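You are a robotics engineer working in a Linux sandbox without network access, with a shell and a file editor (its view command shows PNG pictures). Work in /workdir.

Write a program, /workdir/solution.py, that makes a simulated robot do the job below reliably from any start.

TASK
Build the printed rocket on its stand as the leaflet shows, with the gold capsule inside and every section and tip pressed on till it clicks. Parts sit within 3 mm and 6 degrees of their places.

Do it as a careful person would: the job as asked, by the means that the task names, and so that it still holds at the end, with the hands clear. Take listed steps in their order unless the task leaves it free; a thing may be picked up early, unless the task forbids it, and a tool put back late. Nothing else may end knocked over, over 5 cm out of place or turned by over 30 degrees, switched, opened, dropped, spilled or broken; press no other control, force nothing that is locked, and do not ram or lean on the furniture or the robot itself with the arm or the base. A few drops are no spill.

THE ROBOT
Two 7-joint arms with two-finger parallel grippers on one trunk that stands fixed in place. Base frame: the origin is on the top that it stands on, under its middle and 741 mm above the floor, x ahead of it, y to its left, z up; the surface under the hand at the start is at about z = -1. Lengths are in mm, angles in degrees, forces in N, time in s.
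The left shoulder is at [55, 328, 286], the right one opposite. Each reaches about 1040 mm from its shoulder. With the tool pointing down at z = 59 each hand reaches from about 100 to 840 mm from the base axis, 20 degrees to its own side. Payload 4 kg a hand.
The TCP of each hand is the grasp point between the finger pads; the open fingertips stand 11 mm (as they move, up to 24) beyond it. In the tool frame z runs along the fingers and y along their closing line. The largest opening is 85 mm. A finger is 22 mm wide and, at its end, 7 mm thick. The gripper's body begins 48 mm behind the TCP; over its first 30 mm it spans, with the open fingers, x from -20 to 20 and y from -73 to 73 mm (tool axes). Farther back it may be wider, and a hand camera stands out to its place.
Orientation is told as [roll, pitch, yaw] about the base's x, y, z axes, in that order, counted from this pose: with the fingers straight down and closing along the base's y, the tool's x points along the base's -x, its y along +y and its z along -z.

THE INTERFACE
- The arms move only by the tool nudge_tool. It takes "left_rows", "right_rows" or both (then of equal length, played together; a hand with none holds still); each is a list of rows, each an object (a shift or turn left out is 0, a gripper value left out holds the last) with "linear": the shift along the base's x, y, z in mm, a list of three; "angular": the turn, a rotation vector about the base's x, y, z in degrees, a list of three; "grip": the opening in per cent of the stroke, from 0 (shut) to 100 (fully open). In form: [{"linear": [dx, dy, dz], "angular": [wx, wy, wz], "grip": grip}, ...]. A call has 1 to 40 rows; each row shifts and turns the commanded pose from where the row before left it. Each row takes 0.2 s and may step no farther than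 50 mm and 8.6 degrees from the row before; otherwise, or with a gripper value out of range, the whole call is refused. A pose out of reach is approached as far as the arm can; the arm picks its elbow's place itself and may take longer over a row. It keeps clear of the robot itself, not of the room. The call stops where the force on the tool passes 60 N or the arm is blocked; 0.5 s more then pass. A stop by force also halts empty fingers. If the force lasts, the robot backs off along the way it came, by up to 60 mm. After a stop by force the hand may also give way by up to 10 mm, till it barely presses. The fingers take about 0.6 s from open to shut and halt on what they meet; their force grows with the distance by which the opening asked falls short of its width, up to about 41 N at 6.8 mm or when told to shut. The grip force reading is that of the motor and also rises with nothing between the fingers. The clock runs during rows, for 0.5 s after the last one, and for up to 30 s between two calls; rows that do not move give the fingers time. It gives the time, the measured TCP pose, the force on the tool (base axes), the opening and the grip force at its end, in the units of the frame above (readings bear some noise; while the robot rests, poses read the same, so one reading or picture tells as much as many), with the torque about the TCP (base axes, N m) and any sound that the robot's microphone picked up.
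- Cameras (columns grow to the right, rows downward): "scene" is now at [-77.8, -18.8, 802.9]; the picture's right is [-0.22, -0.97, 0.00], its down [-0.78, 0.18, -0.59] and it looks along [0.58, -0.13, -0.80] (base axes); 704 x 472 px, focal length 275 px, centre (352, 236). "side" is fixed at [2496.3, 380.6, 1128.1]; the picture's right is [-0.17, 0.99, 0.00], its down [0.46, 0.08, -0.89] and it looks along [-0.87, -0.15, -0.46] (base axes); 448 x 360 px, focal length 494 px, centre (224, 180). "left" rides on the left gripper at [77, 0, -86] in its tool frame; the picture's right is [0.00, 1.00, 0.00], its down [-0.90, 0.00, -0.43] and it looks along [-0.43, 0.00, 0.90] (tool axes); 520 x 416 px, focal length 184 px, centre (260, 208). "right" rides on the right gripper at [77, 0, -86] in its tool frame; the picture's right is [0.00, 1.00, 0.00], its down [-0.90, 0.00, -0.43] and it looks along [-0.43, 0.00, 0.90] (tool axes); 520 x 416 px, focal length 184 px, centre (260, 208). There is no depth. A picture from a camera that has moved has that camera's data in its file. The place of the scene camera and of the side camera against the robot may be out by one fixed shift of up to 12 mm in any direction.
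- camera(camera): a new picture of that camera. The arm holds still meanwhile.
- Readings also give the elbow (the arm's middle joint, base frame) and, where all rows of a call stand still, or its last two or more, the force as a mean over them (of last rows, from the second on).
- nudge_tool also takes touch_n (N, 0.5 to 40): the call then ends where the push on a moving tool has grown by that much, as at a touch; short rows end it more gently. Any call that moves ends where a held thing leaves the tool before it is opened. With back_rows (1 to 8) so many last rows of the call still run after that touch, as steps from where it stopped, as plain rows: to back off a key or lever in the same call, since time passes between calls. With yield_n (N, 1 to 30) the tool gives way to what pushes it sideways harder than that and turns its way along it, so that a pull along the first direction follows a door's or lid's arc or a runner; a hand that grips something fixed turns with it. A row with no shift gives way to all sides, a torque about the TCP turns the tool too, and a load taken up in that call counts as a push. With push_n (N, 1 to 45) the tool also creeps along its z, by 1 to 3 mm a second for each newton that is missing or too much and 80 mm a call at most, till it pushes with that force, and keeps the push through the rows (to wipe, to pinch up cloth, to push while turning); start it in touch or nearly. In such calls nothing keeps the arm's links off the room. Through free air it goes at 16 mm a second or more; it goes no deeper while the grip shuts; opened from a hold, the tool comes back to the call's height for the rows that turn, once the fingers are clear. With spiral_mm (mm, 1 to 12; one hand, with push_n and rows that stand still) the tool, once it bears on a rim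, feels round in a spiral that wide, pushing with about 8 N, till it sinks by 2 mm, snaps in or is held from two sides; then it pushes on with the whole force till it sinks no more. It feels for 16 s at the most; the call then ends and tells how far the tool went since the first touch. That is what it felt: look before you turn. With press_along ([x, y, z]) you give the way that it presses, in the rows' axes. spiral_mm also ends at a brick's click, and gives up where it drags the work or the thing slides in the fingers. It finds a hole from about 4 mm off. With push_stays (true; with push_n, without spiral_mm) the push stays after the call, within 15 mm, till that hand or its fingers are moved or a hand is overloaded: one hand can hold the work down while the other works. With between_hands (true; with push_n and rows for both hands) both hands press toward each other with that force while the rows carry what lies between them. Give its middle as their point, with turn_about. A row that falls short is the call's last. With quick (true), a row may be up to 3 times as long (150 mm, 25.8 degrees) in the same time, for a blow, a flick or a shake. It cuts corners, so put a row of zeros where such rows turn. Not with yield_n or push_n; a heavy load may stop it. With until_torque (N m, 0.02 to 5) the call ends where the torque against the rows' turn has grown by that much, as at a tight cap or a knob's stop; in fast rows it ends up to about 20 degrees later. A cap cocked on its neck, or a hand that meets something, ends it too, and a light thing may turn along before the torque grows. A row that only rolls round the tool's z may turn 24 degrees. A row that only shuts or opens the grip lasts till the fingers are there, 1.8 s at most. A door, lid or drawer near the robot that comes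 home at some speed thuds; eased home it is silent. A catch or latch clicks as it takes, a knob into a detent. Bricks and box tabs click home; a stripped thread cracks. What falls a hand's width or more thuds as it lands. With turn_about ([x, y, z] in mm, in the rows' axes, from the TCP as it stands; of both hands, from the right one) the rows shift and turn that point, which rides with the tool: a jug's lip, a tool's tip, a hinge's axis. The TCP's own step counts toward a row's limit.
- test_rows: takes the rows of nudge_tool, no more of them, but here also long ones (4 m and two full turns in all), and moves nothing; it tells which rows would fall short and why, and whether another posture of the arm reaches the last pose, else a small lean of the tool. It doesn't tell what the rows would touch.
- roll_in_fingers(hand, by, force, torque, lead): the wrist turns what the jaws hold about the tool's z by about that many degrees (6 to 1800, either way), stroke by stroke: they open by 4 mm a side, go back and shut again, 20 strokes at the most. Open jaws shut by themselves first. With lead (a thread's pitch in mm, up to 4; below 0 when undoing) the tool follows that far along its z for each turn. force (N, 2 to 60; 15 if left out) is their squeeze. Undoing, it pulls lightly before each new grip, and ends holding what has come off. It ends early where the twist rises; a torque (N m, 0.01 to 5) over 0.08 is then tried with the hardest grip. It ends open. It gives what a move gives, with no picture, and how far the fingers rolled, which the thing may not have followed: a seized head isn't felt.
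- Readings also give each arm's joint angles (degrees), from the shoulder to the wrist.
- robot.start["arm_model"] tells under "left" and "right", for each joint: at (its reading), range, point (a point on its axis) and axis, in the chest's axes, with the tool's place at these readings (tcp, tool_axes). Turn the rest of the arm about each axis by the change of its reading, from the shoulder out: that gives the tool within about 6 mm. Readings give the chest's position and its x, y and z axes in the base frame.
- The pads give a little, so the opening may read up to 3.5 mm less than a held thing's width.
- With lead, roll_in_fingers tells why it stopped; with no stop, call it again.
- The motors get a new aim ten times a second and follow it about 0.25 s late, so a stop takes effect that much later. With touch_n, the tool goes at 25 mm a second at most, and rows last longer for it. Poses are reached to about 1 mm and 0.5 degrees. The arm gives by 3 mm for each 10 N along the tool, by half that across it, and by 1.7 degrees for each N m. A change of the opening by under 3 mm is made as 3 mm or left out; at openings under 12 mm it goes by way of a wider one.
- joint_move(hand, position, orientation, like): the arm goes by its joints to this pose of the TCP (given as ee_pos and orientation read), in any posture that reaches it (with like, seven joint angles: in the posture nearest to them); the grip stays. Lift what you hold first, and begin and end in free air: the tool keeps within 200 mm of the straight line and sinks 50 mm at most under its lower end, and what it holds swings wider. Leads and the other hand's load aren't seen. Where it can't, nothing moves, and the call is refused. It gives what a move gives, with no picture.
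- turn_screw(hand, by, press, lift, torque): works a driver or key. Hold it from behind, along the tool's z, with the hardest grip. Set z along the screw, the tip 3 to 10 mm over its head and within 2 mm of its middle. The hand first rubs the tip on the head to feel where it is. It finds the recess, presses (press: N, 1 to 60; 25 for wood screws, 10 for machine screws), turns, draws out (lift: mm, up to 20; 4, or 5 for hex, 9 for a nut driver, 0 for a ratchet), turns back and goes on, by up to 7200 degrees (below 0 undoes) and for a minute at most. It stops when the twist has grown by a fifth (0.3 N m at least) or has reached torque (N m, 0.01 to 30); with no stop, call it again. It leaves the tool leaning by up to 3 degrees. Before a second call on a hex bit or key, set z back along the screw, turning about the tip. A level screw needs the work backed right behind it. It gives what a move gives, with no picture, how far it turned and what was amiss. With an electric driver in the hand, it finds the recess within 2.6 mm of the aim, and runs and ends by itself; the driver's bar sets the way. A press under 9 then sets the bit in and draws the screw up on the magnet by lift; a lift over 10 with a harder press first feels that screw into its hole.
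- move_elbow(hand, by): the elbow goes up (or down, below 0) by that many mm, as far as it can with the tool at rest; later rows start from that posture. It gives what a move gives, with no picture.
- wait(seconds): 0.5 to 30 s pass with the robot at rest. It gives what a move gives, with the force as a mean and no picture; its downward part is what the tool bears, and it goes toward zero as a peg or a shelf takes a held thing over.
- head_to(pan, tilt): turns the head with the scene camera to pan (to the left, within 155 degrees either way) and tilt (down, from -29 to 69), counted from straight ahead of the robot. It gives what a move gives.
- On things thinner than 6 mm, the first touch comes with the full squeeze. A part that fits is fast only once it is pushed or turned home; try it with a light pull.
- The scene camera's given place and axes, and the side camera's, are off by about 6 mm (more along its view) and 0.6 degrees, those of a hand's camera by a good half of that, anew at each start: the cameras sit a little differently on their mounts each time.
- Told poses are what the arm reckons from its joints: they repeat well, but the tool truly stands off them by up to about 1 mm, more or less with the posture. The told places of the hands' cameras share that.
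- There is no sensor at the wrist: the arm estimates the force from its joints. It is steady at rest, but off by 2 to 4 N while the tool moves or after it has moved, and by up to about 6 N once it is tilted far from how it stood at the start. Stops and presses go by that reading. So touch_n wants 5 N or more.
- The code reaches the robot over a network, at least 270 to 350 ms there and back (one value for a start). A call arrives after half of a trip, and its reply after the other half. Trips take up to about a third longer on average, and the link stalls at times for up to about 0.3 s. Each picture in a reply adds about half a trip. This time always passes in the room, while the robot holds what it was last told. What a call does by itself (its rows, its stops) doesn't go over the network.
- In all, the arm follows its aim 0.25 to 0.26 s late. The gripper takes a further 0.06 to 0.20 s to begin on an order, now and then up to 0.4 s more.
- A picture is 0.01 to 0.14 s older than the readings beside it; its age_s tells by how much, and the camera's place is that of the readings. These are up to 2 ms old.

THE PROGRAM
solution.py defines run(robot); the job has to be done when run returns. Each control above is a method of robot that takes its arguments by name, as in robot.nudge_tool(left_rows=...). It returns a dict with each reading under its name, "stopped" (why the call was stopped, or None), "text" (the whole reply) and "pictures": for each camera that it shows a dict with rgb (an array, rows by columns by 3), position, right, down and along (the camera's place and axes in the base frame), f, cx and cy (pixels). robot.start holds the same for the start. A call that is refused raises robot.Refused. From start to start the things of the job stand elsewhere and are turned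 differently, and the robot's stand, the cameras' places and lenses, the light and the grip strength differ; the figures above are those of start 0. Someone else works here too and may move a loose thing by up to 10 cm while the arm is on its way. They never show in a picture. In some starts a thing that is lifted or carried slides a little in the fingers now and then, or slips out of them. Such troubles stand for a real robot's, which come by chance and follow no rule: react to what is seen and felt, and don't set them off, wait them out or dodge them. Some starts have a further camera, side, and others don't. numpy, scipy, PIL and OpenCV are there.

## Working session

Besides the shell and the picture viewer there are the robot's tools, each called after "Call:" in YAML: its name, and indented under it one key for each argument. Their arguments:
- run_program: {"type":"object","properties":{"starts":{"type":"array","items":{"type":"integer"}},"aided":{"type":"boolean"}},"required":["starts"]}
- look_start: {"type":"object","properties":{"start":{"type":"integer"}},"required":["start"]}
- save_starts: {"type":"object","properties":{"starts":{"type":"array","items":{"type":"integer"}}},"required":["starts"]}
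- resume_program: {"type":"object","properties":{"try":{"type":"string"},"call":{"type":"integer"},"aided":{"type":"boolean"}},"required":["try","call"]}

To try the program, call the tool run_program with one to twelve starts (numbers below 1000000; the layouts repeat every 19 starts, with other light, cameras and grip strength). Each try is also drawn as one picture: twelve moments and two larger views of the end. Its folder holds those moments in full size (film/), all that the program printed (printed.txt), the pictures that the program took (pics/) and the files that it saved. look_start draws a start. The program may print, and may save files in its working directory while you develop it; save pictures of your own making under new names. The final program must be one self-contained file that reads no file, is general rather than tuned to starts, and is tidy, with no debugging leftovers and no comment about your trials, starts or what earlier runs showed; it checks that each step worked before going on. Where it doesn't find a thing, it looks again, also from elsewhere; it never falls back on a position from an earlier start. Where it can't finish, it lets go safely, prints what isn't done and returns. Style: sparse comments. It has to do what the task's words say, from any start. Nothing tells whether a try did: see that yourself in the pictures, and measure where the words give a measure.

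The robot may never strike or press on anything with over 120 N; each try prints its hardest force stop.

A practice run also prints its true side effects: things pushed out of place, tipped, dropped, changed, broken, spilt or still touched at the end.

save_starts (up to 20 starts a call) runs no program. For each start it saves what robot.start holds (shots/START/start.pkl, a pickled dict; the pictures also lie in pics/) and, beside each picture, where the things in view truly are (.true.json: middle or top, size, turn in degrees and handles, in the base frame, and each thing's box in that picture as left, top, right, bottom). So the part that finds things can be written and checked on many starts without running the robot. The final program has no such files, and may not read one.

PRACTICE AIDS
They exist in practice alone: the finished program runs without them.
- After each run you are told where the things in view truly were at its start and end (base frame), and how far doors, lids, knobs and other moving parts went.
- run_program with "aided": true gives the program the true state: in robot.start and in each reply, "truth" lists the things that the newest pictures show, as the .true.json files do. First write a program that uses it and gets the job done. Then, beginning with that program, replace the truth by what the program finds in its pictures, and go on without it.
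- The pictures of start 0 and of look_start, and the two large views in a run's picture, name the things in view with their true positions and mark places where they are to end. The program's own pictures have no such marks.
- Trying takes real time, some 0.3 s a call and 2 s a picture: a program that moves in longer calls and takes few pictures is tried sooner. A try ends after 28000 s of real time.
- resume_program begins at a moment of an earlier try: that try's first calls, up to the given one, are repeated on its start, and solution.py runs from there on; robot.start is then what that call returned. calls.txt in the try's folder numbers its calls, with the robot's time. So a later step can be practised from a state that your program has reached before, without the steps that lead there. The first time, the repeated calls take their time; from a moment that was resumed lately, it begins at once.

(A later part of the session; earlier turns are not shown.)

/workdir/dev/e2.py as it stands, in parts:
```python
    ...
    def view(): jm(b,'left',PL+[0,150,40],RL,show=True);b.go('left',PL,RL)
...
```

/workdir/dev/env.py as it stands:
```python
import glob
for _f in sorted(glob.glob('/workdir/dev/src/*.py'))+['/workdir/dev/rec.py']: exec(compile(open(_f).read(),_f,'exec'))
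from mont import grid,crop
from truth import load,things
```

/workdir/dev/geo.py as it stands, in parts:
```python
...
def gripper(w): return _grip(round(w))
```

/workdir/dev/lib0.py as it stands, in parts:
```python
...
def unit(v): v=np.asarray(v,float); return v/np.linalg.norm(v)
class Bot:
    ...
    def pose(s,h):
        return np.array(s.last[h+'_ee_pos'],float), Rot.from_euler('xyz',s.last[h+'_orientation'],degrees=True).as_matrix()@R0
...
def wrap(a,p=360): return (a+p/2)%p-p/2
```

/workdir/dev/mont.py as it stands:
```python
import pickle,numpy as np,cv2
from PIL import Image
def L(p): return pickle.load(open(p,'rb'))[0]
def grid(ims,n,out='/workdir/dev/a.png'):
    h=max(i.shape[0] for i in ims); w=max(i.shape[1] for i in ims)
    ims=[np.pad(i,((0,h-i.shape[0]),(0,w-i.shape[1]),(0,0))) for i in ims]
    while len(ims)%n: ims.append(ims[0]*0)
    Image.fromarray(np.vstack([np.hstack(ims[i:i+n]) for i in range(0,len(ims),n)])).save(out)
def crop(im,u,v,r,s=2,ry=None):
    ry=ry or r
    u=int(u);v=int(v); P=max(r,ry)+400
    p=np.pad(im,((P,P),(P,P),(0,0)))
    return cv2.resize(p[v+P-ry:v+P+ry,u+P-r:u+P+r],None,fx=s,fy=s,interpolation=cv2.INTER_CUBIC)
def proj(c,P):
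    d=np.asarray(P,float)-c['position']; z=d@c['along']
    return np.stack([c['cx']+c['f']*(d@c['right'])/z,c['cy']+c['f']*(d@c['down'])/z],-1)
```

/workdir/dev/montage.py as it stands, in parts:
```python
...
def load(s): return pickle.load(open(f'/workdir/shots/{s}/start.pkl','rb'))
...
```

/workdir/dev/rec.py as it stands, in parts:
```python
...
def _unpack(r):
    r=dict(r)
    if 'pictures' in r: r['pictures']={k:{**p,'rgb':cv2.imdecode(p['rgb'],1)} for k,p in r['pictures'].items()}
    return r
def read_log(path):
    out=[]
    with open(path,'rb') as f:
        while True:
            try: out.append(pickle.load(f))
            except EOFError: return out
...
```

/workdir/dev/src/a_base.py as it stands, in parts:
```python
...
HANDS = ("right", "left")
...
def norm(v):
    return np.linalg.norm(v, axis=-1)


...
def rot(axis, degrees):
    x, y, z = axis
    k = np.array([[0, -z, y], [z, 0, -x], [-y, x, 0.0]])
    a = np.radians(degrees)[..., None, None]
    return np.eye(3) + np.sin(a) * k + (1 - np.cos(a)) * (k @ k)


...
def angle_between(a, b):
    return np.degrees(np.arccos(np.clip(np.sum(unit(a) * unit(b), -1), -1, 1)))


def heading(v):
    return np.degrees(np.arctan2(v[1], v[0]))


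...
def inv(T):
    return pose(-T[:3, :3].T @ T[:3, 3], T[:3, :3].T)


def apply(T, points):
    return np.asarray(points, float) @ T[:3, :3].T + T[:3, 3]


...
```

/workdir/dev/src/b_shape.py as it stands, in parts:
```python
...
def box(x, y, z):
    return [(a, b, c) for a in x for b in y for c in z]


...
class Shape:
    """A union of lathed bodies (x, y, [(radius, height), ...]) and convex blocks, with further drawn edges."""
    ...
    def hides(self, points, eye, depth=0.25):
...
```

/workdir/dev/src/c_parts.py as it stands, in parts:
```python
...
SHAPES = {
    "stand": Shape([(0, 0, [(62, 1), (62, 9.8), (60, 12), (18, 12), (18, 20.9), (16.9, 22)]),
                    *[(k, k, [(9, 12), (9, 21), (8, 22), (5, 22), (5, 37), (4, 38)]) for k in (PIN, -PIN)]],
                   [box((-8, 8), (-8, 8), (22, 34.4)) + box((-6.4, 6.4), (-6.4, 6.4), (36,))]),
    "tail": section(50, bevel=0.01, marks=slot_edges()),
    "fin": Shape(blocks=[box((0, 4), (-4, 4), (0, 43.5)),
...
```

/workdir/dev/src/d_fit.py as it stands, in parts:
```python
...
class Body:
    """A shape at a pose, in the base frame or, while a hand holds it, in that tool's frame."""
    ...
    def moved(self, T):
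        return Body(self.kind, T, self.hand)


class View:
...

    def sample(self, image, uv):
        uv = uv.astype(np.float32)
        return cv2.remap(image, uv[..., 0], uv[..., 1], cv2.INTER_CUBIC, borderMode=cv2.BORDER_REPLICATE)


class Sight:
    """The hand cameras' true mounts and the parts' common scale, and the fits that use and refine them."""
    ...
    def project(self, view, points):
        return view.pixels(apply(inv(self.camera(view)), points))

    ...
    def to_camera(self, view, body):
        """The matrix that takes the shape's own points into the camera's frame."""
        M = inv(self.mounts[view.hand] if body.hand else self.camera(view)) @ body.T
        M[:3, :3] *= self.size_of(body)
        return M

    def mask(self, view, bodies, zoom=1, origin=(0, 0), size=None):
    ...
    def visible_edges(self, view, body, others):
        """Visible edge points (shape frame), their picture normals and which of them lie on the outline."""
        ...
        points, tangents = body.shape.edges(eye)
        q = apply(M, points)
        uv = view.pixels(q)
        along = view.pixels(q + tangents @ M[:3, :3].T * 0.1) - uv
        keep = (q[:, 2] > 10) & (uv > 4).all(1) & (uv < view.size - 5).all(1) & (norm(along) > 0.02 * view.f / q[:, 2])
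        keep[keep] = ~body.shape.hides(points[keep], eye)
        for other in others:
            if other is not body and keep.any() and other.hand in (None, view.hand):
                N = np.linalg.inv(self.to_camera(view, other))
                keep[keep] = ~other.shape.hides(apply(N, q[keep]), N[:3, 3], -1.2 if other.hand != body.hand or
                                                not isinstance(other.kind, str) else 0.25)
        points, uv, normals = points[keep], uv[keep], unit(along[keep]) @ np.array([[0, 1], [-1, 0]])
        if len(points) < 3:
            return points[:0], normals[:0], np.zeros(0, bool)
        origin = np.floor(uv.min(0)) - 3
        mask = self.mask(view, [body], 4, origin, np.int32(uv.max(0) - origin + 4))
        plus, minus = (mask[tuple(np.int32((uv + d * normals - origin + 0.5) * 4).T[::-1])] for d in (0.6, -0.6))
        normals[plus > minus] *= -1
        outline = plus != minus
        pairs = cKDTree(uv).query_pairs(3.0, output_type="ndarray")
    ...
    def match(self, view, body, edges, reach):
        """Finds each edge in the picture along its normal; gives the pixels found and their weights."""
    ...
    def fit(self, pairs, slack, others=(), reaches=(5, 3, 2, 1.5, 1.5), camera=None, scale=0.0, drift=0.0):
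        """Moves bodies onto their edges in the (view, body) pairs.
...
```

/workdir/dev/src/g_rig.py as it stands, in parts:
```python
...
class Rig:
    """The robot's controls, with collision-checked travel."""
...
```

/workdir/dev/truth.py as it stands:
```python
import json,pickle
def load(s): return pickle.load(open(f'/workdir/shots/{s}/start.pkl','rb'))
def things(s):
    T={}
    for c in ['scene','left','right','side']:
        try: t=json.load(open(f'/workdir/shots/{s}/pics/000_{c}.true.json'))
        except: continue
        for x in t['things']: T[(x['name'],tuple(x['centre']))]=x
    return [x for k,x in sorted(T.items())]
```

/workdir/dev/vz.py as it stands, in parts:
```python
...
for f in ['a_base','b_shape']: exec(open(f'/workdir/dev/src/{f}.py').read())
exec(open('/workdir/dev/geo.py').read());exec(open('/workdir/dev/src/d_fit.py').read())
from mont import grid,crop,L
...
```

View /workdir/dev/a.png

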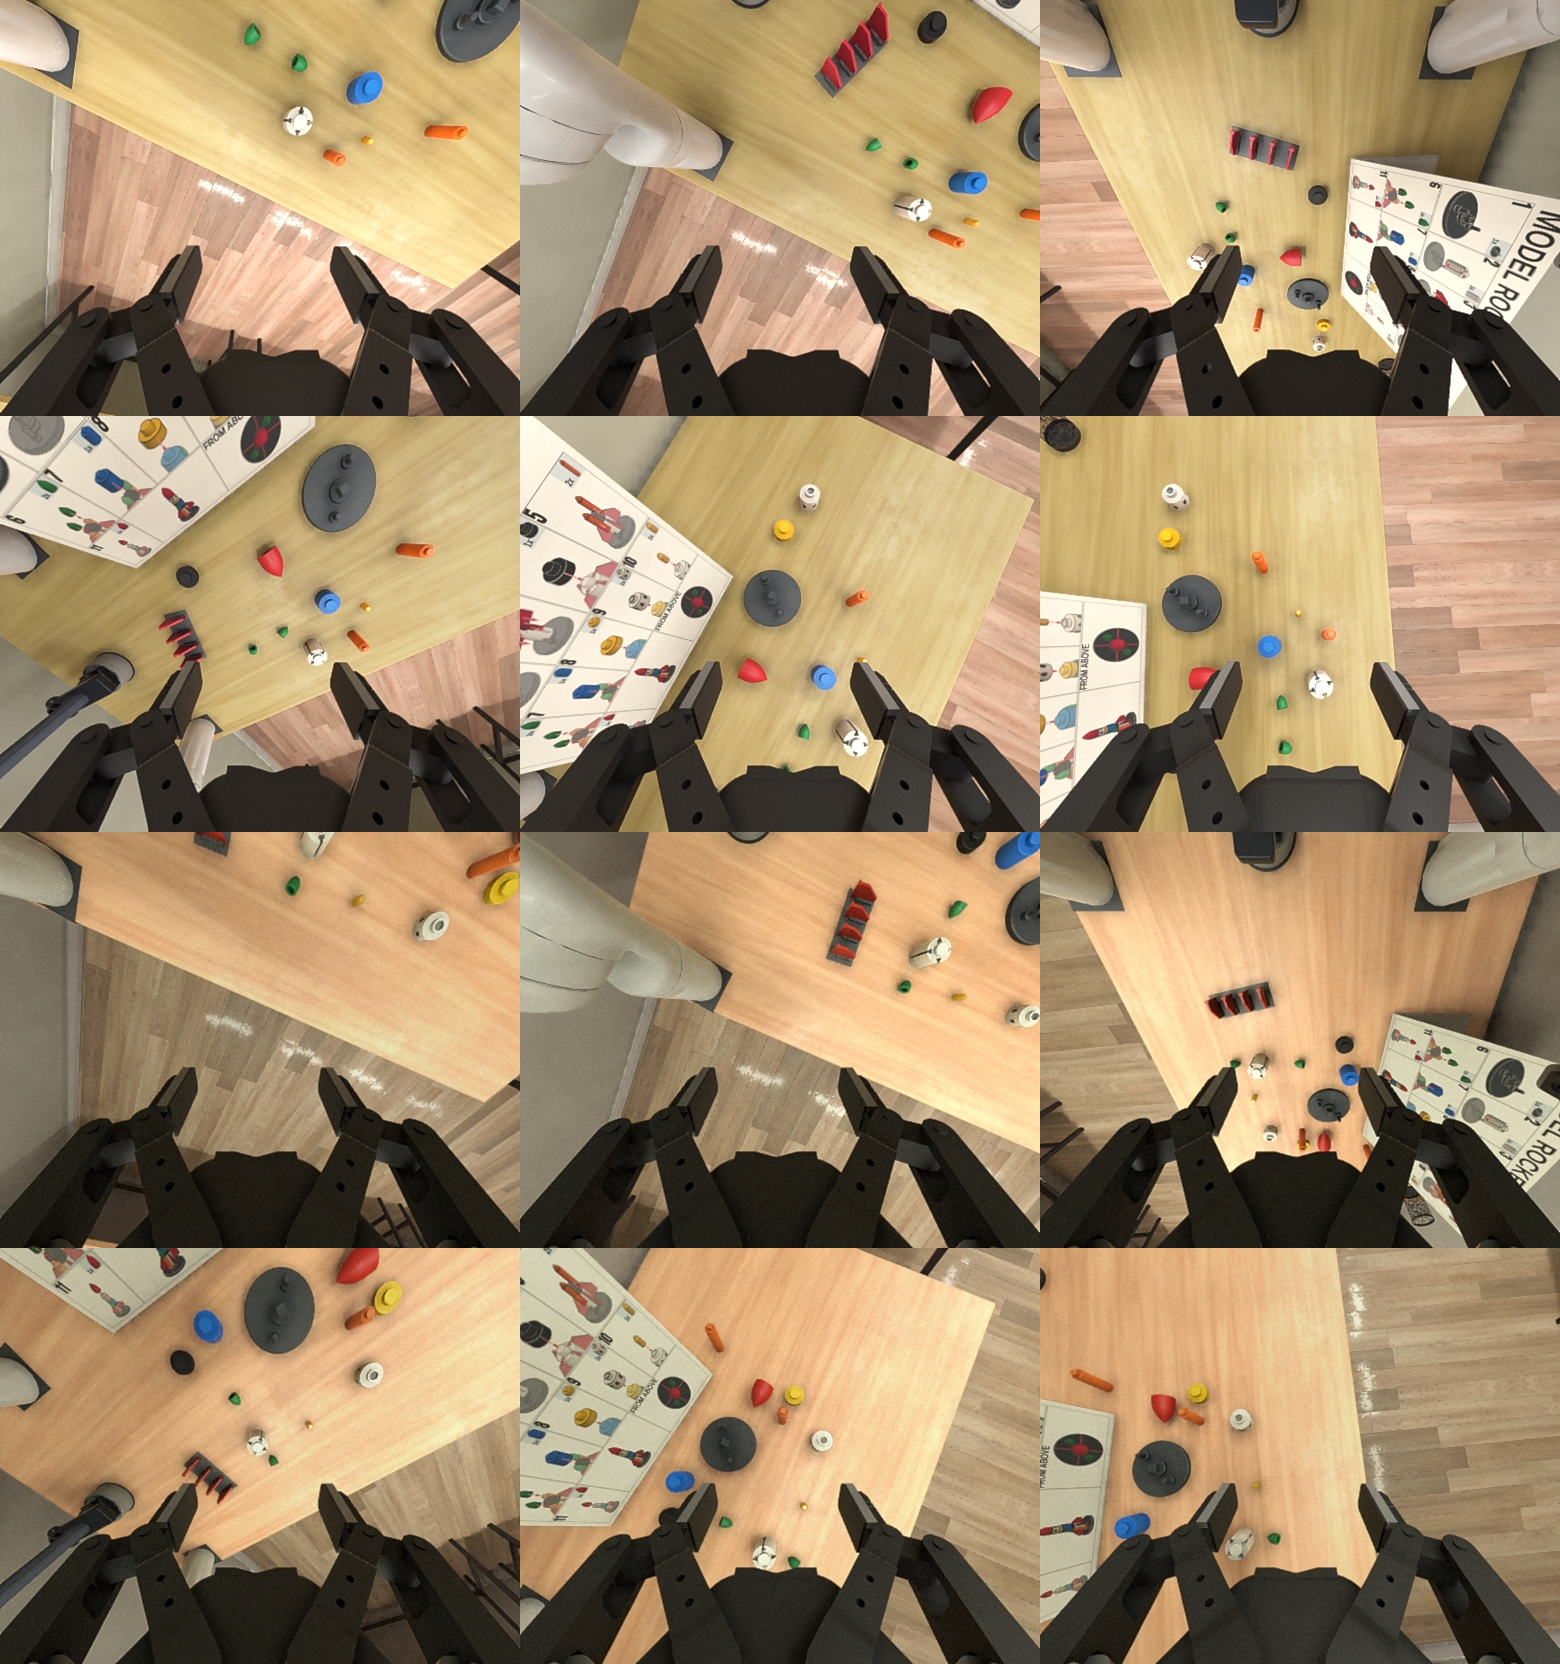

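```bash
cd /workdir/dev; cat t.py | head -40; python3 -c "
from truth import *
for s in (17,36):
    for t in things(s):
        if t['name'] in('nose cone','booster tip','rocket stand','fin','capsule'): print(s,t['name'],t['centre'],t['size'],t['yaw'],t['tilt'],t['foot_top_z'],[k for k in t if k not in('name','centre','size','yaw','tilt','foot_top_z','box')])
print({t['name'] for s in range(19) for t in things(s)})
"
```

```text
exec(open('vz.py').read())
MR=pose((70.42,-1.13,-75.21),CAM_R@from_rotvec([.27,-.13,-.03]))
S=Sight({'right':MR,'left':NOM['left']});S.scale=s=1.064
H=np.array([430,-170,280.]);z0=-7.7
dn=lambda y:rot(Z,y)@TOOL_DOWN
def leftviews(key,kind,Tobj,cz,yaw,tipz,w,ks=range(5)):
    G=pose((*Tobj[1],z0+tipz+fingertip(w)),dn(yaw));inh=inv(G)@Tobj[0];off=G[2,3]-cz;out=[]
    for k,R in enumerate([dn(-90),rot(X,45)@dn(-90),rot(X,85)@dn(-90),dn(-45),dn(0)]):
        if k not in ks: continue
        T=pose(H-R[:,2]*off+[0,-10*(k==4),0],R);v=LV(f'004_start15/{key}_{k}','left');b=Body(kind,T@inh);out.append((v,b,Body(gripper(w),T)))
    return out
up=lambda x,y,yaw=0:(pose((x,y,z0),rot(Z,yaw)),(x,y))
sets={'tail':leftviews('tailsect','tail',up(443,204,-166),23,-31,35,47),
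'collar':leftviews('collar','collar',up(289,214),4,0,3,47),
'booster':leftviews('booster','booster',up(203,-130),29,0,45,23),
'cabin':leftviews('cabinsec','cabin',up(358,-218),10,0,14,47),
'capsule':leftviews('capsule','capsule',up(344,-119),5,0,12,16),
'fin':leftviews('fin','fin',(pose((298+24.7*.1045,297+24.7*.9945,-3.2),rot(Z,-96)),(298,297)),20,84,25,4),
'nose':leftviews('nosecone','nose',(pose((378+30*.788,22-30*.6157,15),rot(Z,142)@rot(Y,92)),(378,22)),14,-38,8,47)}
_ve=Sight.visible_edges
GR={b:g for x in sets.values() for v,b,g in x}
Sight.visible_edges=lambda self,v,b,o:_ve(self,v,b,list(o)+([GR[b]] if b in GR else []))
P=[(v,b) for k in('booster','collar','tail') for v,b,g in sets[k]]
S.fit(P,{},reaches=(14,10,8,6,4,3),camera=[6,6,6,.5,.5,.5]);print(calstr(S,'left'))
V=[LV(f'005_start15/tip{k}','left') for k in range(5)]
R=rot(Z,97)@rot(Y,114);b=Body('tip',pose(np.array([405,393,2.])-R[:,2]*14.3,R));S.fit([(v,b) for v in V],{b:[2,2,2,3,3,3]},reaches=(8,6,4,3,2),camera=[2,2,2,.3,.3,.3]);print(b.score)
dimfit(S,[(v,b) for v in V],{b:[2,2,2,3,3,3]},['t_H','t1','t2','t3','t4','t5','t_hole'],reaches=(3,2,2,1.5,1.5),camera=[2,2,2,.3,.3,.3],drift=.15);print(b.p,b.axis,angle_between(b.axis,Z),calstr(S,'left'))
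from truth import *
ims=[]
for st in range(19):
    c=load(st)['pictures']['scene'];T=things(st);z=[t for t in T if t['name']=='rocket stand'][0]['foot_top_z'][0]
    gx,gy=np.meshgrid(np.arange(1300,-200,-4.),np.arange(760,-760,-4.),indexing='ij');P=np.stack([gx,gy,0*gx+z],-1)-c['position']
    d=P@c['along'];im=cv2.remap(c['rgb'],(c['cx']+c['f']*(P@c['right'])/d).astype('f'),(c['cy']+c['f']*(P@c['down'])/d).astype('f'),cv2.INTER_LINEAR)
    im[25::50,::3]=0;im[::3,40::50]=0;im[325,:]=(255,0,0);im[:,190]=(255,0,0);cv2.putText(im,str(st),(5,25),0,.9,(0,0,255),2);ims.append(im)
grid(ims,5)
17 booster tip [252.0, 21.0, 8.0] [20.0, 20.0, 25.0] -26.0 114 [-8.0, 24.0] []
17 booster tip [441.0, -39.0, 8.0] [20.0, 20.0, 25.0] 111.0 114 [-8.0, 24.0] []
17 capsule [612.0, 94.0, 11.0] [13.0, 13.0, 22.0] 19.0 0 [0.0, 22.0] []
17 fin [320.0, 88.0, 23.0] [43.0, 7.0, 40.0] 2.0 0 [3.0, 43.0] []
17 fin [322.0, 47.0, 23.0] [43.0, 7.0, 40.0] 2.0 0 [3.0, 43.0] []
17 fin [324.0, 7.0, 23.0] [43.0, 7.0, 40.0] 2.0 0 [3.0, 43.0] []
17 fin [325.0, -33.0, 23.0] [43.0, 7.0, 40.0] 2.0 0 [3.0, 43.0] []
17 nose cone [929.0, -43.0, 18.0] [41.0, 39.0, 52.0] 69.0 92 [-2.0, 39.0] []
17 rocket stand [461.0, -160.0, 17.0] [115.0, 115.0, 35.0] 108.0 0 [0.0, 35.0] []
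36 booster tip [252.0, 21.0, 8.0] [20.0, 20.0, 25.0] -26.0 114 [-8.0, 24.0] []
36 booster tip [441.0, -39.0, 8.0] [20.0, 20.0, 25.0] 111.0 114 [-8.0, 24.0] []
36 capsule [612.0, 94.0, 11.0] [13.0, 13.0, 22.0] 19.0 0 [0.0, 22.0] []
36 fin [320.0, 88.0, 23.0] [43.0, 7.0, 40.0] 2.0 0 [3.0, 43.0] []
36 fin [322.0, 47.0, 23.0] [43.0, 7.0, 40.0] 2.0 0 [3.0, 43.0] []
36 fin [324.0, 7.0, 23.0] [43.0, 7.0, 40.0] 2.0 0 [3.0, 43.0] []
36 fin [325.0, -33.0, 23.0] [43.0, 7.0, 40.0] 2.0 0 [3.0, 43.0] []
36 nose cone [929.0, -43.0, 18.0] [41.0, 39.0, 52.0] 69.0 92 [-2.0, 39.0] []
36 rocket stand [461.0, -160.0, 17.0] [115.0, 115.0, 35.0] 108.0 0 [0.0, 35.0] []
{'booster', 'nose cone', 'band', 'tail section', 'fin', 'collar', 'rocket stand', 'booster tip', 'capsule', 'tank section', 'cabin section'}
```

```bash
cd /workdir/dev; cat >> env.py <<'E'
NAME={'rocket stand':'stand','tail section':'tail','booster tip':'tip','tank section':'tank','cabin section':'cabin','nose cone':'nose'}
def true_bodies(n,flip=180):
    T=things(n%19);st=[t for t in T if t['name']=='rocket stand'][0];s=st['size'][0]/124;z0=st['foot_top_z'][0];B=[]
    for t in T:
        k=NAME.get(t['name'],t['name']);R=rot(Z,t['yaw']+(flip if t['tilt']>45 else 0))@rot(Y,t['tilt'])
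        B.append(Body(k,pose(np.array(t['centre'])-R@SHAPES[k].middle*s,R)))
    return B,s,z0
def show(b): return f'{b.kind} {b.p} yaw {heading(b.T[:3,0]):.1f} tilt {angle_between(b.axis,Z):.1f} score {b.score:.2f}'
class Stub:
    def __init__(s,start): s.start=start
def log_views(path):
    L=read_log(path);rig=Rig(Stub(_unpack(L[0][2])));V=[rig.view(h,rig.last['pictures'][h]) for h in HANDS]
    for e in L[1:]:
        if isinstance(e[2],str): continue
        if e[0]=='camera': V.append(rig.view(e[1]['camera'],_unpack(e[2])['pictures'][e[1]['camera']]));V[-1].n=e[3]
        else: rig.last=e[2]
    return rig,V
E
cat > t.py <<'E'
exec(open('env.py').read())
print([(t['name'],t['centre'],t['yaw']) for t in things(15) if t['tilt']>45])
D={}
for n in (0,2,3,4,5,6,8):
    rig,V=log_views(f'../runs/010_start{n}/log.pkl');V=[v for v in V if v.hand=='right'];B,s,z0=true_bodies(n);S=Sight(rig.mounts);S.scale=s
    P=[(v,b) for v in V for b in B if b.kind in('stand','tank','collar','booster')]
    S.fit(P,{},B,camera=[4,4,6,.4,.4,.4]);print(n,(S.mounts['right'][:3,3]-rig.mounts['right'][:3,3]),end=' ')
    for b in B:
        S.fit([(v,b) for v in V],{b:[1,1,.5,.1,.1,3]},B);print('%s %.2f'%(b.kind[:3],b.score),end=' ')
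    print()
E
time python3 t.py
```

```text
[('booster tip', [185.0, 392.0, 2.0], -16.0), ('booster tip', [405.0, 393.0, 2.0], 69.0), ('nose cone', [378.0, 22.0, 14.0], -128.0)]
0 [ 5.1 -5.   2.8] ban 0.78 boo 0.85 boo 0.86 tip 0.33 tip 0.43 cab 0.68 cap 0.79 col 0.76 fin 0.62 fin 0.64 fin 0.58 fin 0.60 nos 0.11 sta 0.63 tai 0.74 tan 0.82 
2 [ 2.8  1.2 -4.5] ban 0.75 boo 0.86 boo 0.86 tip 0.34 tip 0.45 cab 0.75 cap 0.82 col 0.80 fin 0.72 fin 0.71 fin 0.73 fin 0.65 nos 0.25 sta 0.71 tai 0.76 tan 0.83 
3 [ 0.2 -1.4 -0.6] ban 0.78 boo 0.82 boo 0.84 tip 0.23 tip 0.34 cab 0.70 cap 0.77 col 0.71 fin 0.55 fin 0.56 fin 0.58 fin 0.60 nos 0.20 sta 0.64 tai 0.66 tan 0.82 
4 [ 2.7  1.5 -7.1] ban 0.72 boo 0.79 boo 0.82 tip 0.37 tip 0.38 cab 0.70 cap 0.73 col 0.77 fin 0.66 fin 0.61 fin 0.64 fin 0.59 nos 0.18 sta 0.60 tai 0.72 tan 0.79 
5 [-0.6 -0.7 -5.3] ban 0.69 boo 0.81 boo 0.82 tip 0.43 tip 0.36 cab 0.68 cap 0.74 col 0.79 fin 0.63 fin 0.62 fin 0.65 fin 0.61 nos 0.17 sta 0.63 tai 0.72 tan 0.81 
6 [ 0.6 -4.8 -0.6] ban 0.62 boo 0.77 boo 0.74 tip 0.41 tip 0.29 cab 0.60 cap 0.60 col 0.69 fin 0.52 fin 0.51 fin 0.55 fin 0.47 nos 0.20 sta 0.49 tai 0.65 tan 0.74 
8 [ 0.7 -2.5 -0.6] ban 0.72 boo 0.81 boo 0.83 tip 0.30 tip 0.30 cab 0.68 cap 0.77 col 0.80 fin 0.63 fin 0.59 fin 0.63 fin 0.64 nos 0.15 sta 0.62 tai 0.65 tan 0.82 
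real	0m28.184s
user	0m42.712s
sys	0m0.136s
```

```bash
cd /workdir/dev; python3 - <<'E'
import re
p='src/d_fit.py';s=open(p).read()
s=s.replace('''                N = np.linalg.inv(self.to_camera(view, other))
                keep[keep] = ~other.shape.hides(apply(N, q[keep]), N[:3, 3], -1.2 if other.hand != body.hand or
                                                not isinstance(other.kind, str) else 0.25)
''','''                N = self.to_camera(view, other)
                a, b = apply(M, body.shape.middle), apply(N, other.shape.middle)
                if norm(unit(a) - unit(b)) < 1.3 * (body.shape.radius / norm(a) + other.shape.radius / norm(b)):
                    N = np.linalg.inv(N)
                    exact = other.hand == body.hand and isinstance(other.kind, str)
                    keep[keep] = ~other.shape.hides(apply(N, q[keep]), N[:3, 3], 0.25 if exact else -1.2)
''')
open(p,'w').write(s)
E
cat > t.py <<'E'
exec(open('env.py').read())
D={}
def collect(S,v,B,n):
    G=S.mask(v,[Body(gripper(v.opening),np.eye(4),v.hand)]);G=cv2.dilate(G,np.ones((15,15)))
    img=cv2.GaussianBlur(v.rgb,(0,0),.7);bg=cv2.medianBlur(v.rgb,61)
    allm=cv2.dilate(S.mask(v,B),np.ones((9,9)))
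    for b in B:
        b=b.moved(b.T)
        uv=S.project(v,apply(b.T,b.shape.middle*S.scale))
        if (uv<10).any() or (uv>v.size-10).any() or G[int(uv[1]),int(uv[0])]: continue
        if b.kind in('tip','nose'):
            m=np.zeros_like(G);cv2.circle(m,np.int32(uv.round()),2 if b.kind=='tip' else 5,1,-1)
        else:
            S.fit([(v,b)],{b:[2,2,.1,.1,.1,1]},B,reaches=(2,1.5))
            if b.score<.5: continue
            m=cv2.erode(S.mask(v,[b]),cv2.getStructuringElement(cv2.MORPH_CROSS,(3,3)))
        k=(m>0)&(G==0)
        if k.sum()<3: continue
        D.setdefault(b.kind,[]).append((n,img[k],bg[k]))
        k=(cv2.dilate(m,np.ones((21,21)))>0)&(allm==0)&(G==0)
        if b.kind not in('fin','nose','tip'): D.setdefault('table',[]).append((n,img[k][::5],bg[k][::5]))
for n in range(39+7):
    if n<39: rig=Rig(Stub(load(n)));V=[rig.view(h,rig.last['pictures'][h]) for h in HANDS]
    else: n=(0,2,3,4,5,6,8)[n-39];rig,V=log_views(f'../runs/010_start{n}/log.pkl');V=V[2:]
    B,s,z0=true_bodies(n);S=Sight(rig.mounts);S.scale=s
    for h in HANDS:
        P=[(v,b) for v in V for b in B if b.kind in('stand','tank','collar','booster') and v.hand==h]
        if P: S.fit(P,{},B,camera=[4,4,6,.4,.4,.4],reaches=(6,4,2))
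    for v in V: collect(S,v,B,n)
pickle.dump(D,open('col.pkl','wb'))
E
export OMP_NUM_THREADS=1; time python3 t.py; cat > t2.py <<'E'
import pickle,numpy as np,cv2
np.set_printoptions(precision=2,suppress=True,linewidth=170)
D=pickle.load(open('col.pkl','rb'))
def hsv(a): return cv2.cvtColor(a[None].astype(np.float32)/255,cv2.COLOR_RGB2HSV)[0]
im=np.full((1000,1500,3),255,np.uint8)
C={'table':(170,170,170),'band':(200,200,0),'capsule':(150,90,0),'booster':(255,120,0),'fin':(255,0,0),'nose':(255,0,255),'tip':(0,180,0),'tank':(0,0,255),'tail':(0,200,200),'cabin':(0,120,160),'stand':(90,90,90),'collar':(0,0,0)}
for k in C:
    L=D[k]
    M=np.array([[*np.median(a,0),*np.median(b,0)] for n,a,b in L]);H=hsv(M[:,:3]);Hb=hsv(M[:,3:]);H[:,0]=(H[:,0]+60)%360-60;Hb[:,0]=(Hb[:,0]+60)%360-60
    P=lambda x:np.percentile(x,[0,3,50,97,100])
    print(k,len(L),'h',P(H[:,0]).round(),'s',P(H[:,1]),'v',P(H[:,2]),'v/vb',P(H[:,2]/Hb[:,2]),'s-sb',P(H[:,1]-Hb[:,1]))
    for h,hb in zip(H,Hb):
        cv2.circle(im,(int((min(h[0],90)+20)*6),int(980-h[1]*950)),3,C[k],-1);cv2.circle(im,(int(750+hb[1]*950),int(980-h[1]*950)),3,C[k],-1)
for i in range(11): im[980-95*i,::4]=0;im[::4,60*i]=0;im[::4,min(1499,750+95*i)]=0
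cv2.imwrite('a.png',im[...,::-1])
E
python3 t2.py
```

```text
table 728 h [13. 18. 36. 52. 61.] s [0.07 0.26 0.39 0.53 0.61] v [0.53 0.63 0.83 0.99 1.  ] v/vb [0.91 0.96 1.   1.06 2.2 ] s-sb [-0.2  -0.02 -0.    0.03  0.34]
band 71 h [29. 38. 46. 50. 50.] s [0.47 0.56 0.74 0.9  0.94] v [0.59 0.69 0.85 0.98 0.99] v/vb [0.81 0.87 1.01 1.26 1.29] s-sb [0.12 0.17 0.33 0.46 0.49]
capsule 90 h [27. 30. 36. 43. 44.] s [0.5  0.55 0.71 0.8  0.8 ] v [0.54 0.58 0.71 0.86 0.92] v/vb [0.67 0.72 0.83 1.01 1.08] s-sb [0.15 0.17 0.32 0.46 0.53]
booster 147 h [15. 17. 23. 27. 29.] s [0.6  0.65 0.82 0.94 0.96] v [0.45 0.54 0.73 0.92 0.96] v/vb [0.64 0.69 0.86 1.12 1.22] s-sb [0.21 0.24 0.42 0.53 0.59]
fin 286 h [-9. -5.  4. 12. 16.] s [0.47 0.53 0.72 0.89 0.92] v [0.22 0.25 0.44 0.67 0.74] v/vb [0.26 0.33 0.69 1.13 1.86] s-sb [0.01 0.12 0.32 0.58 0.69]
nose 83 h [-5. -3.  3.  9. 11.] s [0.4  0.62 0.72 0.83 0.86] v [0.39 0.56 0.76 0.94 0.98] v/vb [0.55 0.69 0.95 1.19 1.67] s-sb [0.01 0.13 0.3  0.45 0.46]
tip 160 h [ 32. 110. 134. 146. 150.] s [0.05 0.41 0.54 0.67 0.8 ] v [0.07 0.22 0.44 0.66 0.71] v/vb [0.13 0.35 0.55 0.89 1.03] s-sb [-0.28 -0.04  0.15  0.31  0.52]
tank 83 h [209. 210. 216. 223. 227.] s [0.37 0.44 0.64 0.77 0.79] v [0.38 0.41 0.65 0.88 0.95] v/vb [0.41 0.54 0.87 1.12 1.28] s-sb [-0.03  0.04  0.26  0.44  0.46]
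tail 76 h [-12.   9.  34.  54.  60.] s [0.05 0.05 0.15 0.31 0.45] v [0.49 0.54 0.76 0.96 0.97] v/vb [0.62 0.63 0.95 1.19 1.22] s-sb [-0.36 -0.33 -0.24 -0.03  0.04]
cabin 79 h [-60.  -7.  40.  95. 285.] s [0.02 0.02 0.11 0.25 0.29] v [0.42 0.53 0.77 0.94 0.98] v/vb [0.65 0.69 0.92 1.14 1.18] s-sb [-0.4  -0.39 -0.27 -0.12 -0.02]
stand 94 h [-60. -14. 151. 262. 288.] s [0.01 0.01 0.06 0.13 0.28] v [0.23 0.24 0.34 0.49 0.59] v/vb [0.35 0.38 0.8  0.95 0.96] s-sb [-0.46 -0.42 -0.06  0.05  0.2 ]
collar 88 h [-60. -30.  38. 169. 270.] s [0.01 0.02 0.12 0.26 0.29] v [0.13 0.14 0.23 0.38 0.44] v/vb [0.19 0.2  0.31 0.47 0.53] s-sb [-0.4  -0.39 -0.28 -0.18 -0.16]
real	0m25.937s
user	0m25.453s
sys	0m0.462s
```

View /workdir/dev/a.png

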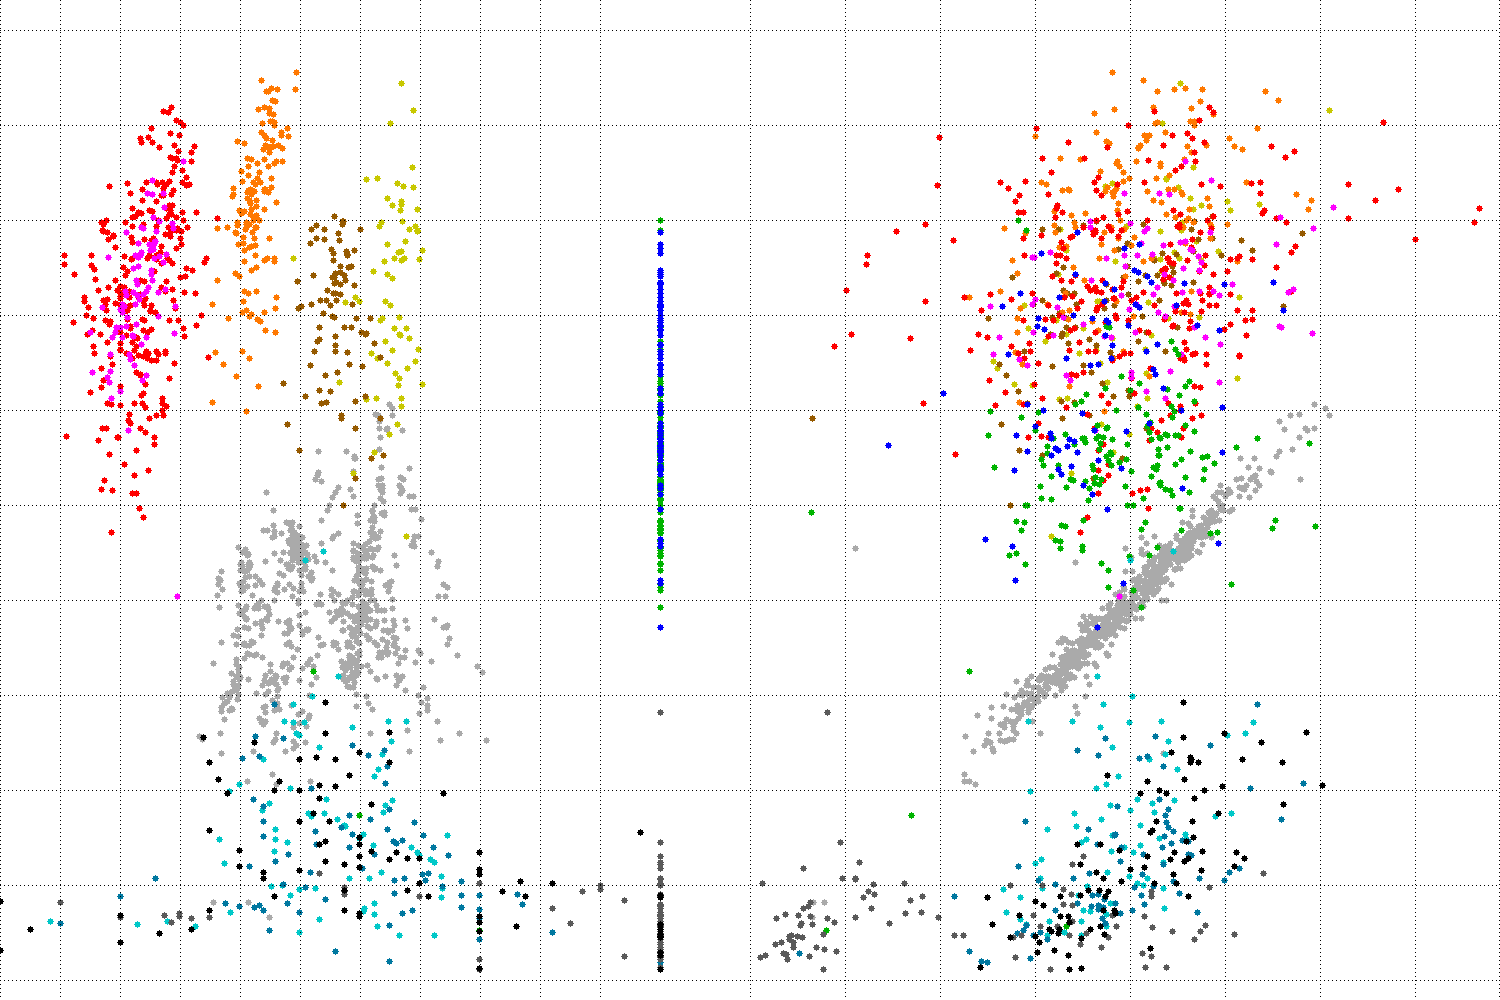

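```bash
cd /workdir/dev; python3 - <<'E'
p='src/d_fit.py';s=open(p).read()
s=s.replace('''    def sample(self, image, uv):''','''    @functools.cached_property
    def colours(self):
        """Which pixels have each colour, judged against the table around them."""
        hsv = cv2.cvtColor(cv2.GaussianBlur(np.float32(self.rgb / 255), (0, 0), 0.7), cv2.COLOR_RGB2HSV)
        hue, sat, val = wrap(hsv[..., 0] - 120) + 120, hsv[..., 1], hsv[..., 2]
        wood = (hue > 10) & (hue < 62) & (sat > 0.2) & (sat < 0.66) & (val > 0.45)
        table = np.where(wood[..., None], hsv, np.median(hsv[wood], 0) if wood.any() else (0, 0.4, 0.8))[2::4, 2::4]
        table_sat, table_val = (cv2.resize(cv2.medianBlur(np.uint8(255 * table[..., k]), 25), self.size) / 255 for k in (1, 2))
        vivid = sat > table_sat + 0.12
        return {"red": (hue > -25) & (hue < 14) & (sat > 0.46), "orange": (hue > 13) & (hue < 34) & vivid,
                "gold": (hue > 26) & (hue < 52) & vivid, "yellow": (hue > 30) & (hue < 60) & vivid,
                "green": (hue > 80) & (hue < 175) & (sat > 0.28), "blue": (hue > 190) & (hue < 250) & (sat > 0.26),
                "white": (sat < table_sat - 0.08) & (val > 0.55 * table_val),
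                "dark": (sat < 0.33) & (val < np.where(sat < 0.15, 0.7, 0.55) * table_val), "wood": wood}

    def sample(self, image, uv):''')
open(p,'w').write(s)
E
cat >> env.py <<'E'
PAL={'wood':(190,170,140),'white':(255,255,255),'dark':(60,60,90),'red':(255,0,0),'gold':(150,110,0),'orange':(255,120,0),'yellow':(255,255,0),'green':(0,200,0),'blue':(0,0,255)}
def classes(v):
    im=np.zeros_like(v.rgb)
    for k,c in PAL.items(): im[v.colours[k]]=c
    return im
E
cat > t.py <<'E'
exec(open('env.py').read())
ims=[]
for n,i in ((2,6),(3,7),(5,6),(6,6),(8,7),(0,6)):
    rig,V=log_views(f'../runs/010_start{n}/log.pkl');v=V[i];ims+=[v.rgb[:330],classes(v)[:330]]
grid(ims,4)
E
python3 t.py
```

```text
(no output)
```

View /workdir/dev/a.png

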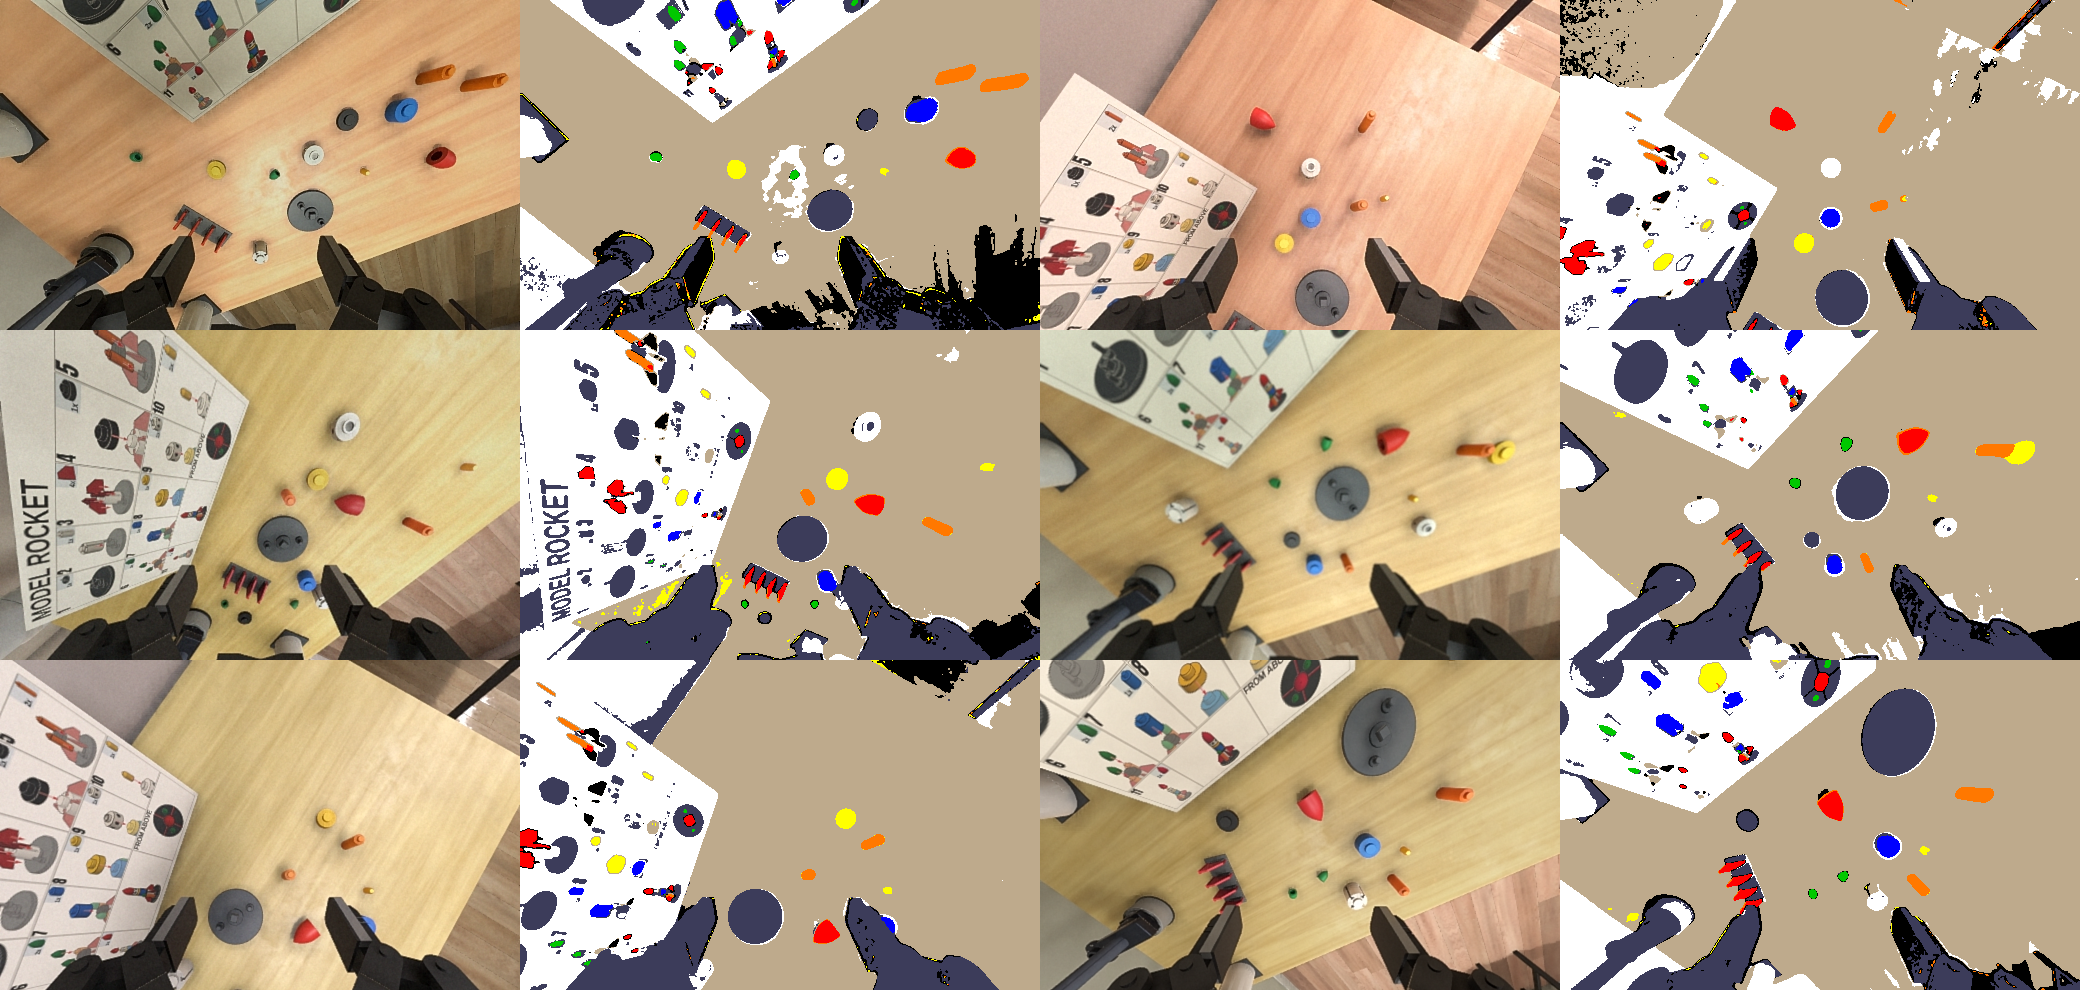

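```bash
cd /workdir/dev; cat > t.py <<'E'
exec(open('env.py').read())
from scipy.optimize import least_squares
def sheet(W,H,A,z=0): return Shape(blocks=[np.array(box((0,H),(-W/2,W/2),(-1,0)))@rot(Y,-A).T+(0,0,z)])
ims=[]
for n in (0,2,3,4,5,6,8):
    rig,V=log_views(f'../runs/010_start{n}/log.pkl');V=[v for v in V if v.hand=='right'];B,s,z0=true_bodies(n);S=Sight(rig.mounts);S.scale=s
    S.fit([(v,b) for v in V for b in B if b.kind in('stand','tank','collar','booster')],{},B,camera=[4,4,6,.4,.4,.4])
    t=time.time();W,H,A=430,310,57;up=rot(Y,-A)@X
    inn=np.array([a*Y+b*up for a in np.linspace(-190,190,7) for b in (20,70,150,280)]);out=np.array([a*Y-20*X for a in np.linspace(-190,190,7)]+[a*Y+b*up for a in(-240,240) for b in(20,70,120)])
    P=np.vstack([inn,out]);sg=np.r_[np.ones(len(inn))/len(inn),-np.ones(len(out))/len(out)]
    G=np.array(list(itertools.product(range(100,901,25),range(-500,501,25),range(0,360,10))),float)
    Q=(P@np.swapaxes(rot(Z,G[:,2]),1,2)+(G*(1,1,0))[:,None]).astype('f');sc=0
    for v in V:
        m=np.where(v.colours['white'],1.,np.where(v.colours['wood'],-1.,0))*(S.mask(v,[Body(gripper(v.opening),np.eye(4),v.hand)])==0);m=np.pad(m,1)
        uv=np.clip(S.project(v,Q)+1.5,0,v.size+1).astype(int);sc=sc+m[uv[...,1],uv[...,0]]@sg
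    g=G[sc.argmax()];print(n,g,sc.max(),'t',time.time()-t)
    x=np.array([*g,W,H,A,0.])
    mk=lambda x:Body(sheet(*x[3:]),pose((x[0],x[1],z0),rot(Z,x[2])))
    for reach in(14,10,6,4,2):
        b=mk(x);F=[]
        for v in V:
            e=S.visible_edges(v,b,[Body(gripper(v.opening),np.eye(4),v.hand)])
            if len(e[0]):
                seen,w=S.match(v,b,e,reach);u=((e[0]-(0,0,x[6]))@rot(Y,-x[5]))/(x[4],x[3],1);F.append((v,u,e[1],seen,w))
        res=lambda x:np.concatenate([w*np.sum((S.project(v,apply(pose((x[0],x[1],z0+x[6]),rot(Z,x[2])@rot(Y,-x[5])),u*(x[4],x[3],1)))-seen)*nn,1) for v,u,nn,seen,w in F])
        r=least_squares(res,x,loss='cauchy',f_scale=reach/4);x=r.x
    print('   ',x,'s %.2f'%s,'top %.0f'%(x[6]+x[4]*np.sin(np.radians(x[5]))),'med %.2f'%np.median(abs(r.fun)))
    if n in(0,3,5):
      for v in V[3:6]:
        im=v.rgb.copy();m=S.mask(v,[mk(x)]);im[cv2.morphologyEx(m,cv2.MORPH_GRADIENT,np.ones((2,2)))>0]=(255,0,255);ims.append(im[:340])
grid(ims,3)
E
python3 t.py
```

```text
0 [475. 175.  90.] 6.162087912087912 t 0.891843318939209
    [478.4 180.1  92.7 430.1 307.1  59.9   5.6] s 1.08 top 271 med 0.08
2 [625. 150.  90.] 6.401098901098901 t 0.7814748287200928
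    [622.1 154.5  91.1 420.7 299.9  59.8   5.3] s 0.97 top 265 med 0.10
3 [425. 150.  90.] 5.615384615384615 t 0.7328014373779297
    [430.  143.4  90.1 412.1 310.2  60.2   5.8] s 0.98 top 275 med 0.14
4 [525. 275.  90.] 4.868131868131869 t 0.715268611907959
    [529.8 277.8  88.3 422.9 302.1  60.1   5.1] s 1.05 top 267 med 0.06
5 [400. 100.  90.] 5.964285714285714 t 0.7003769874572754
    [404.7 113.   95.7 411.5 296.   60.4   3.2] s 1.06 top 261 med 0.12
6 [575. 175. 100.] 5.895604395604396 t 0.7193856239318848
    [576.4 168.1 100.4 405.7 306.   59.3   5. ] s 1.00 top 268 med 0.18
8 [525. 200. 100.] 5.681318681318682 t 0.7078268527984619
    [522.6 200.6 103.  416.7 315.8  59.9   5.7] s 1.00 top 279 med 0.16
```

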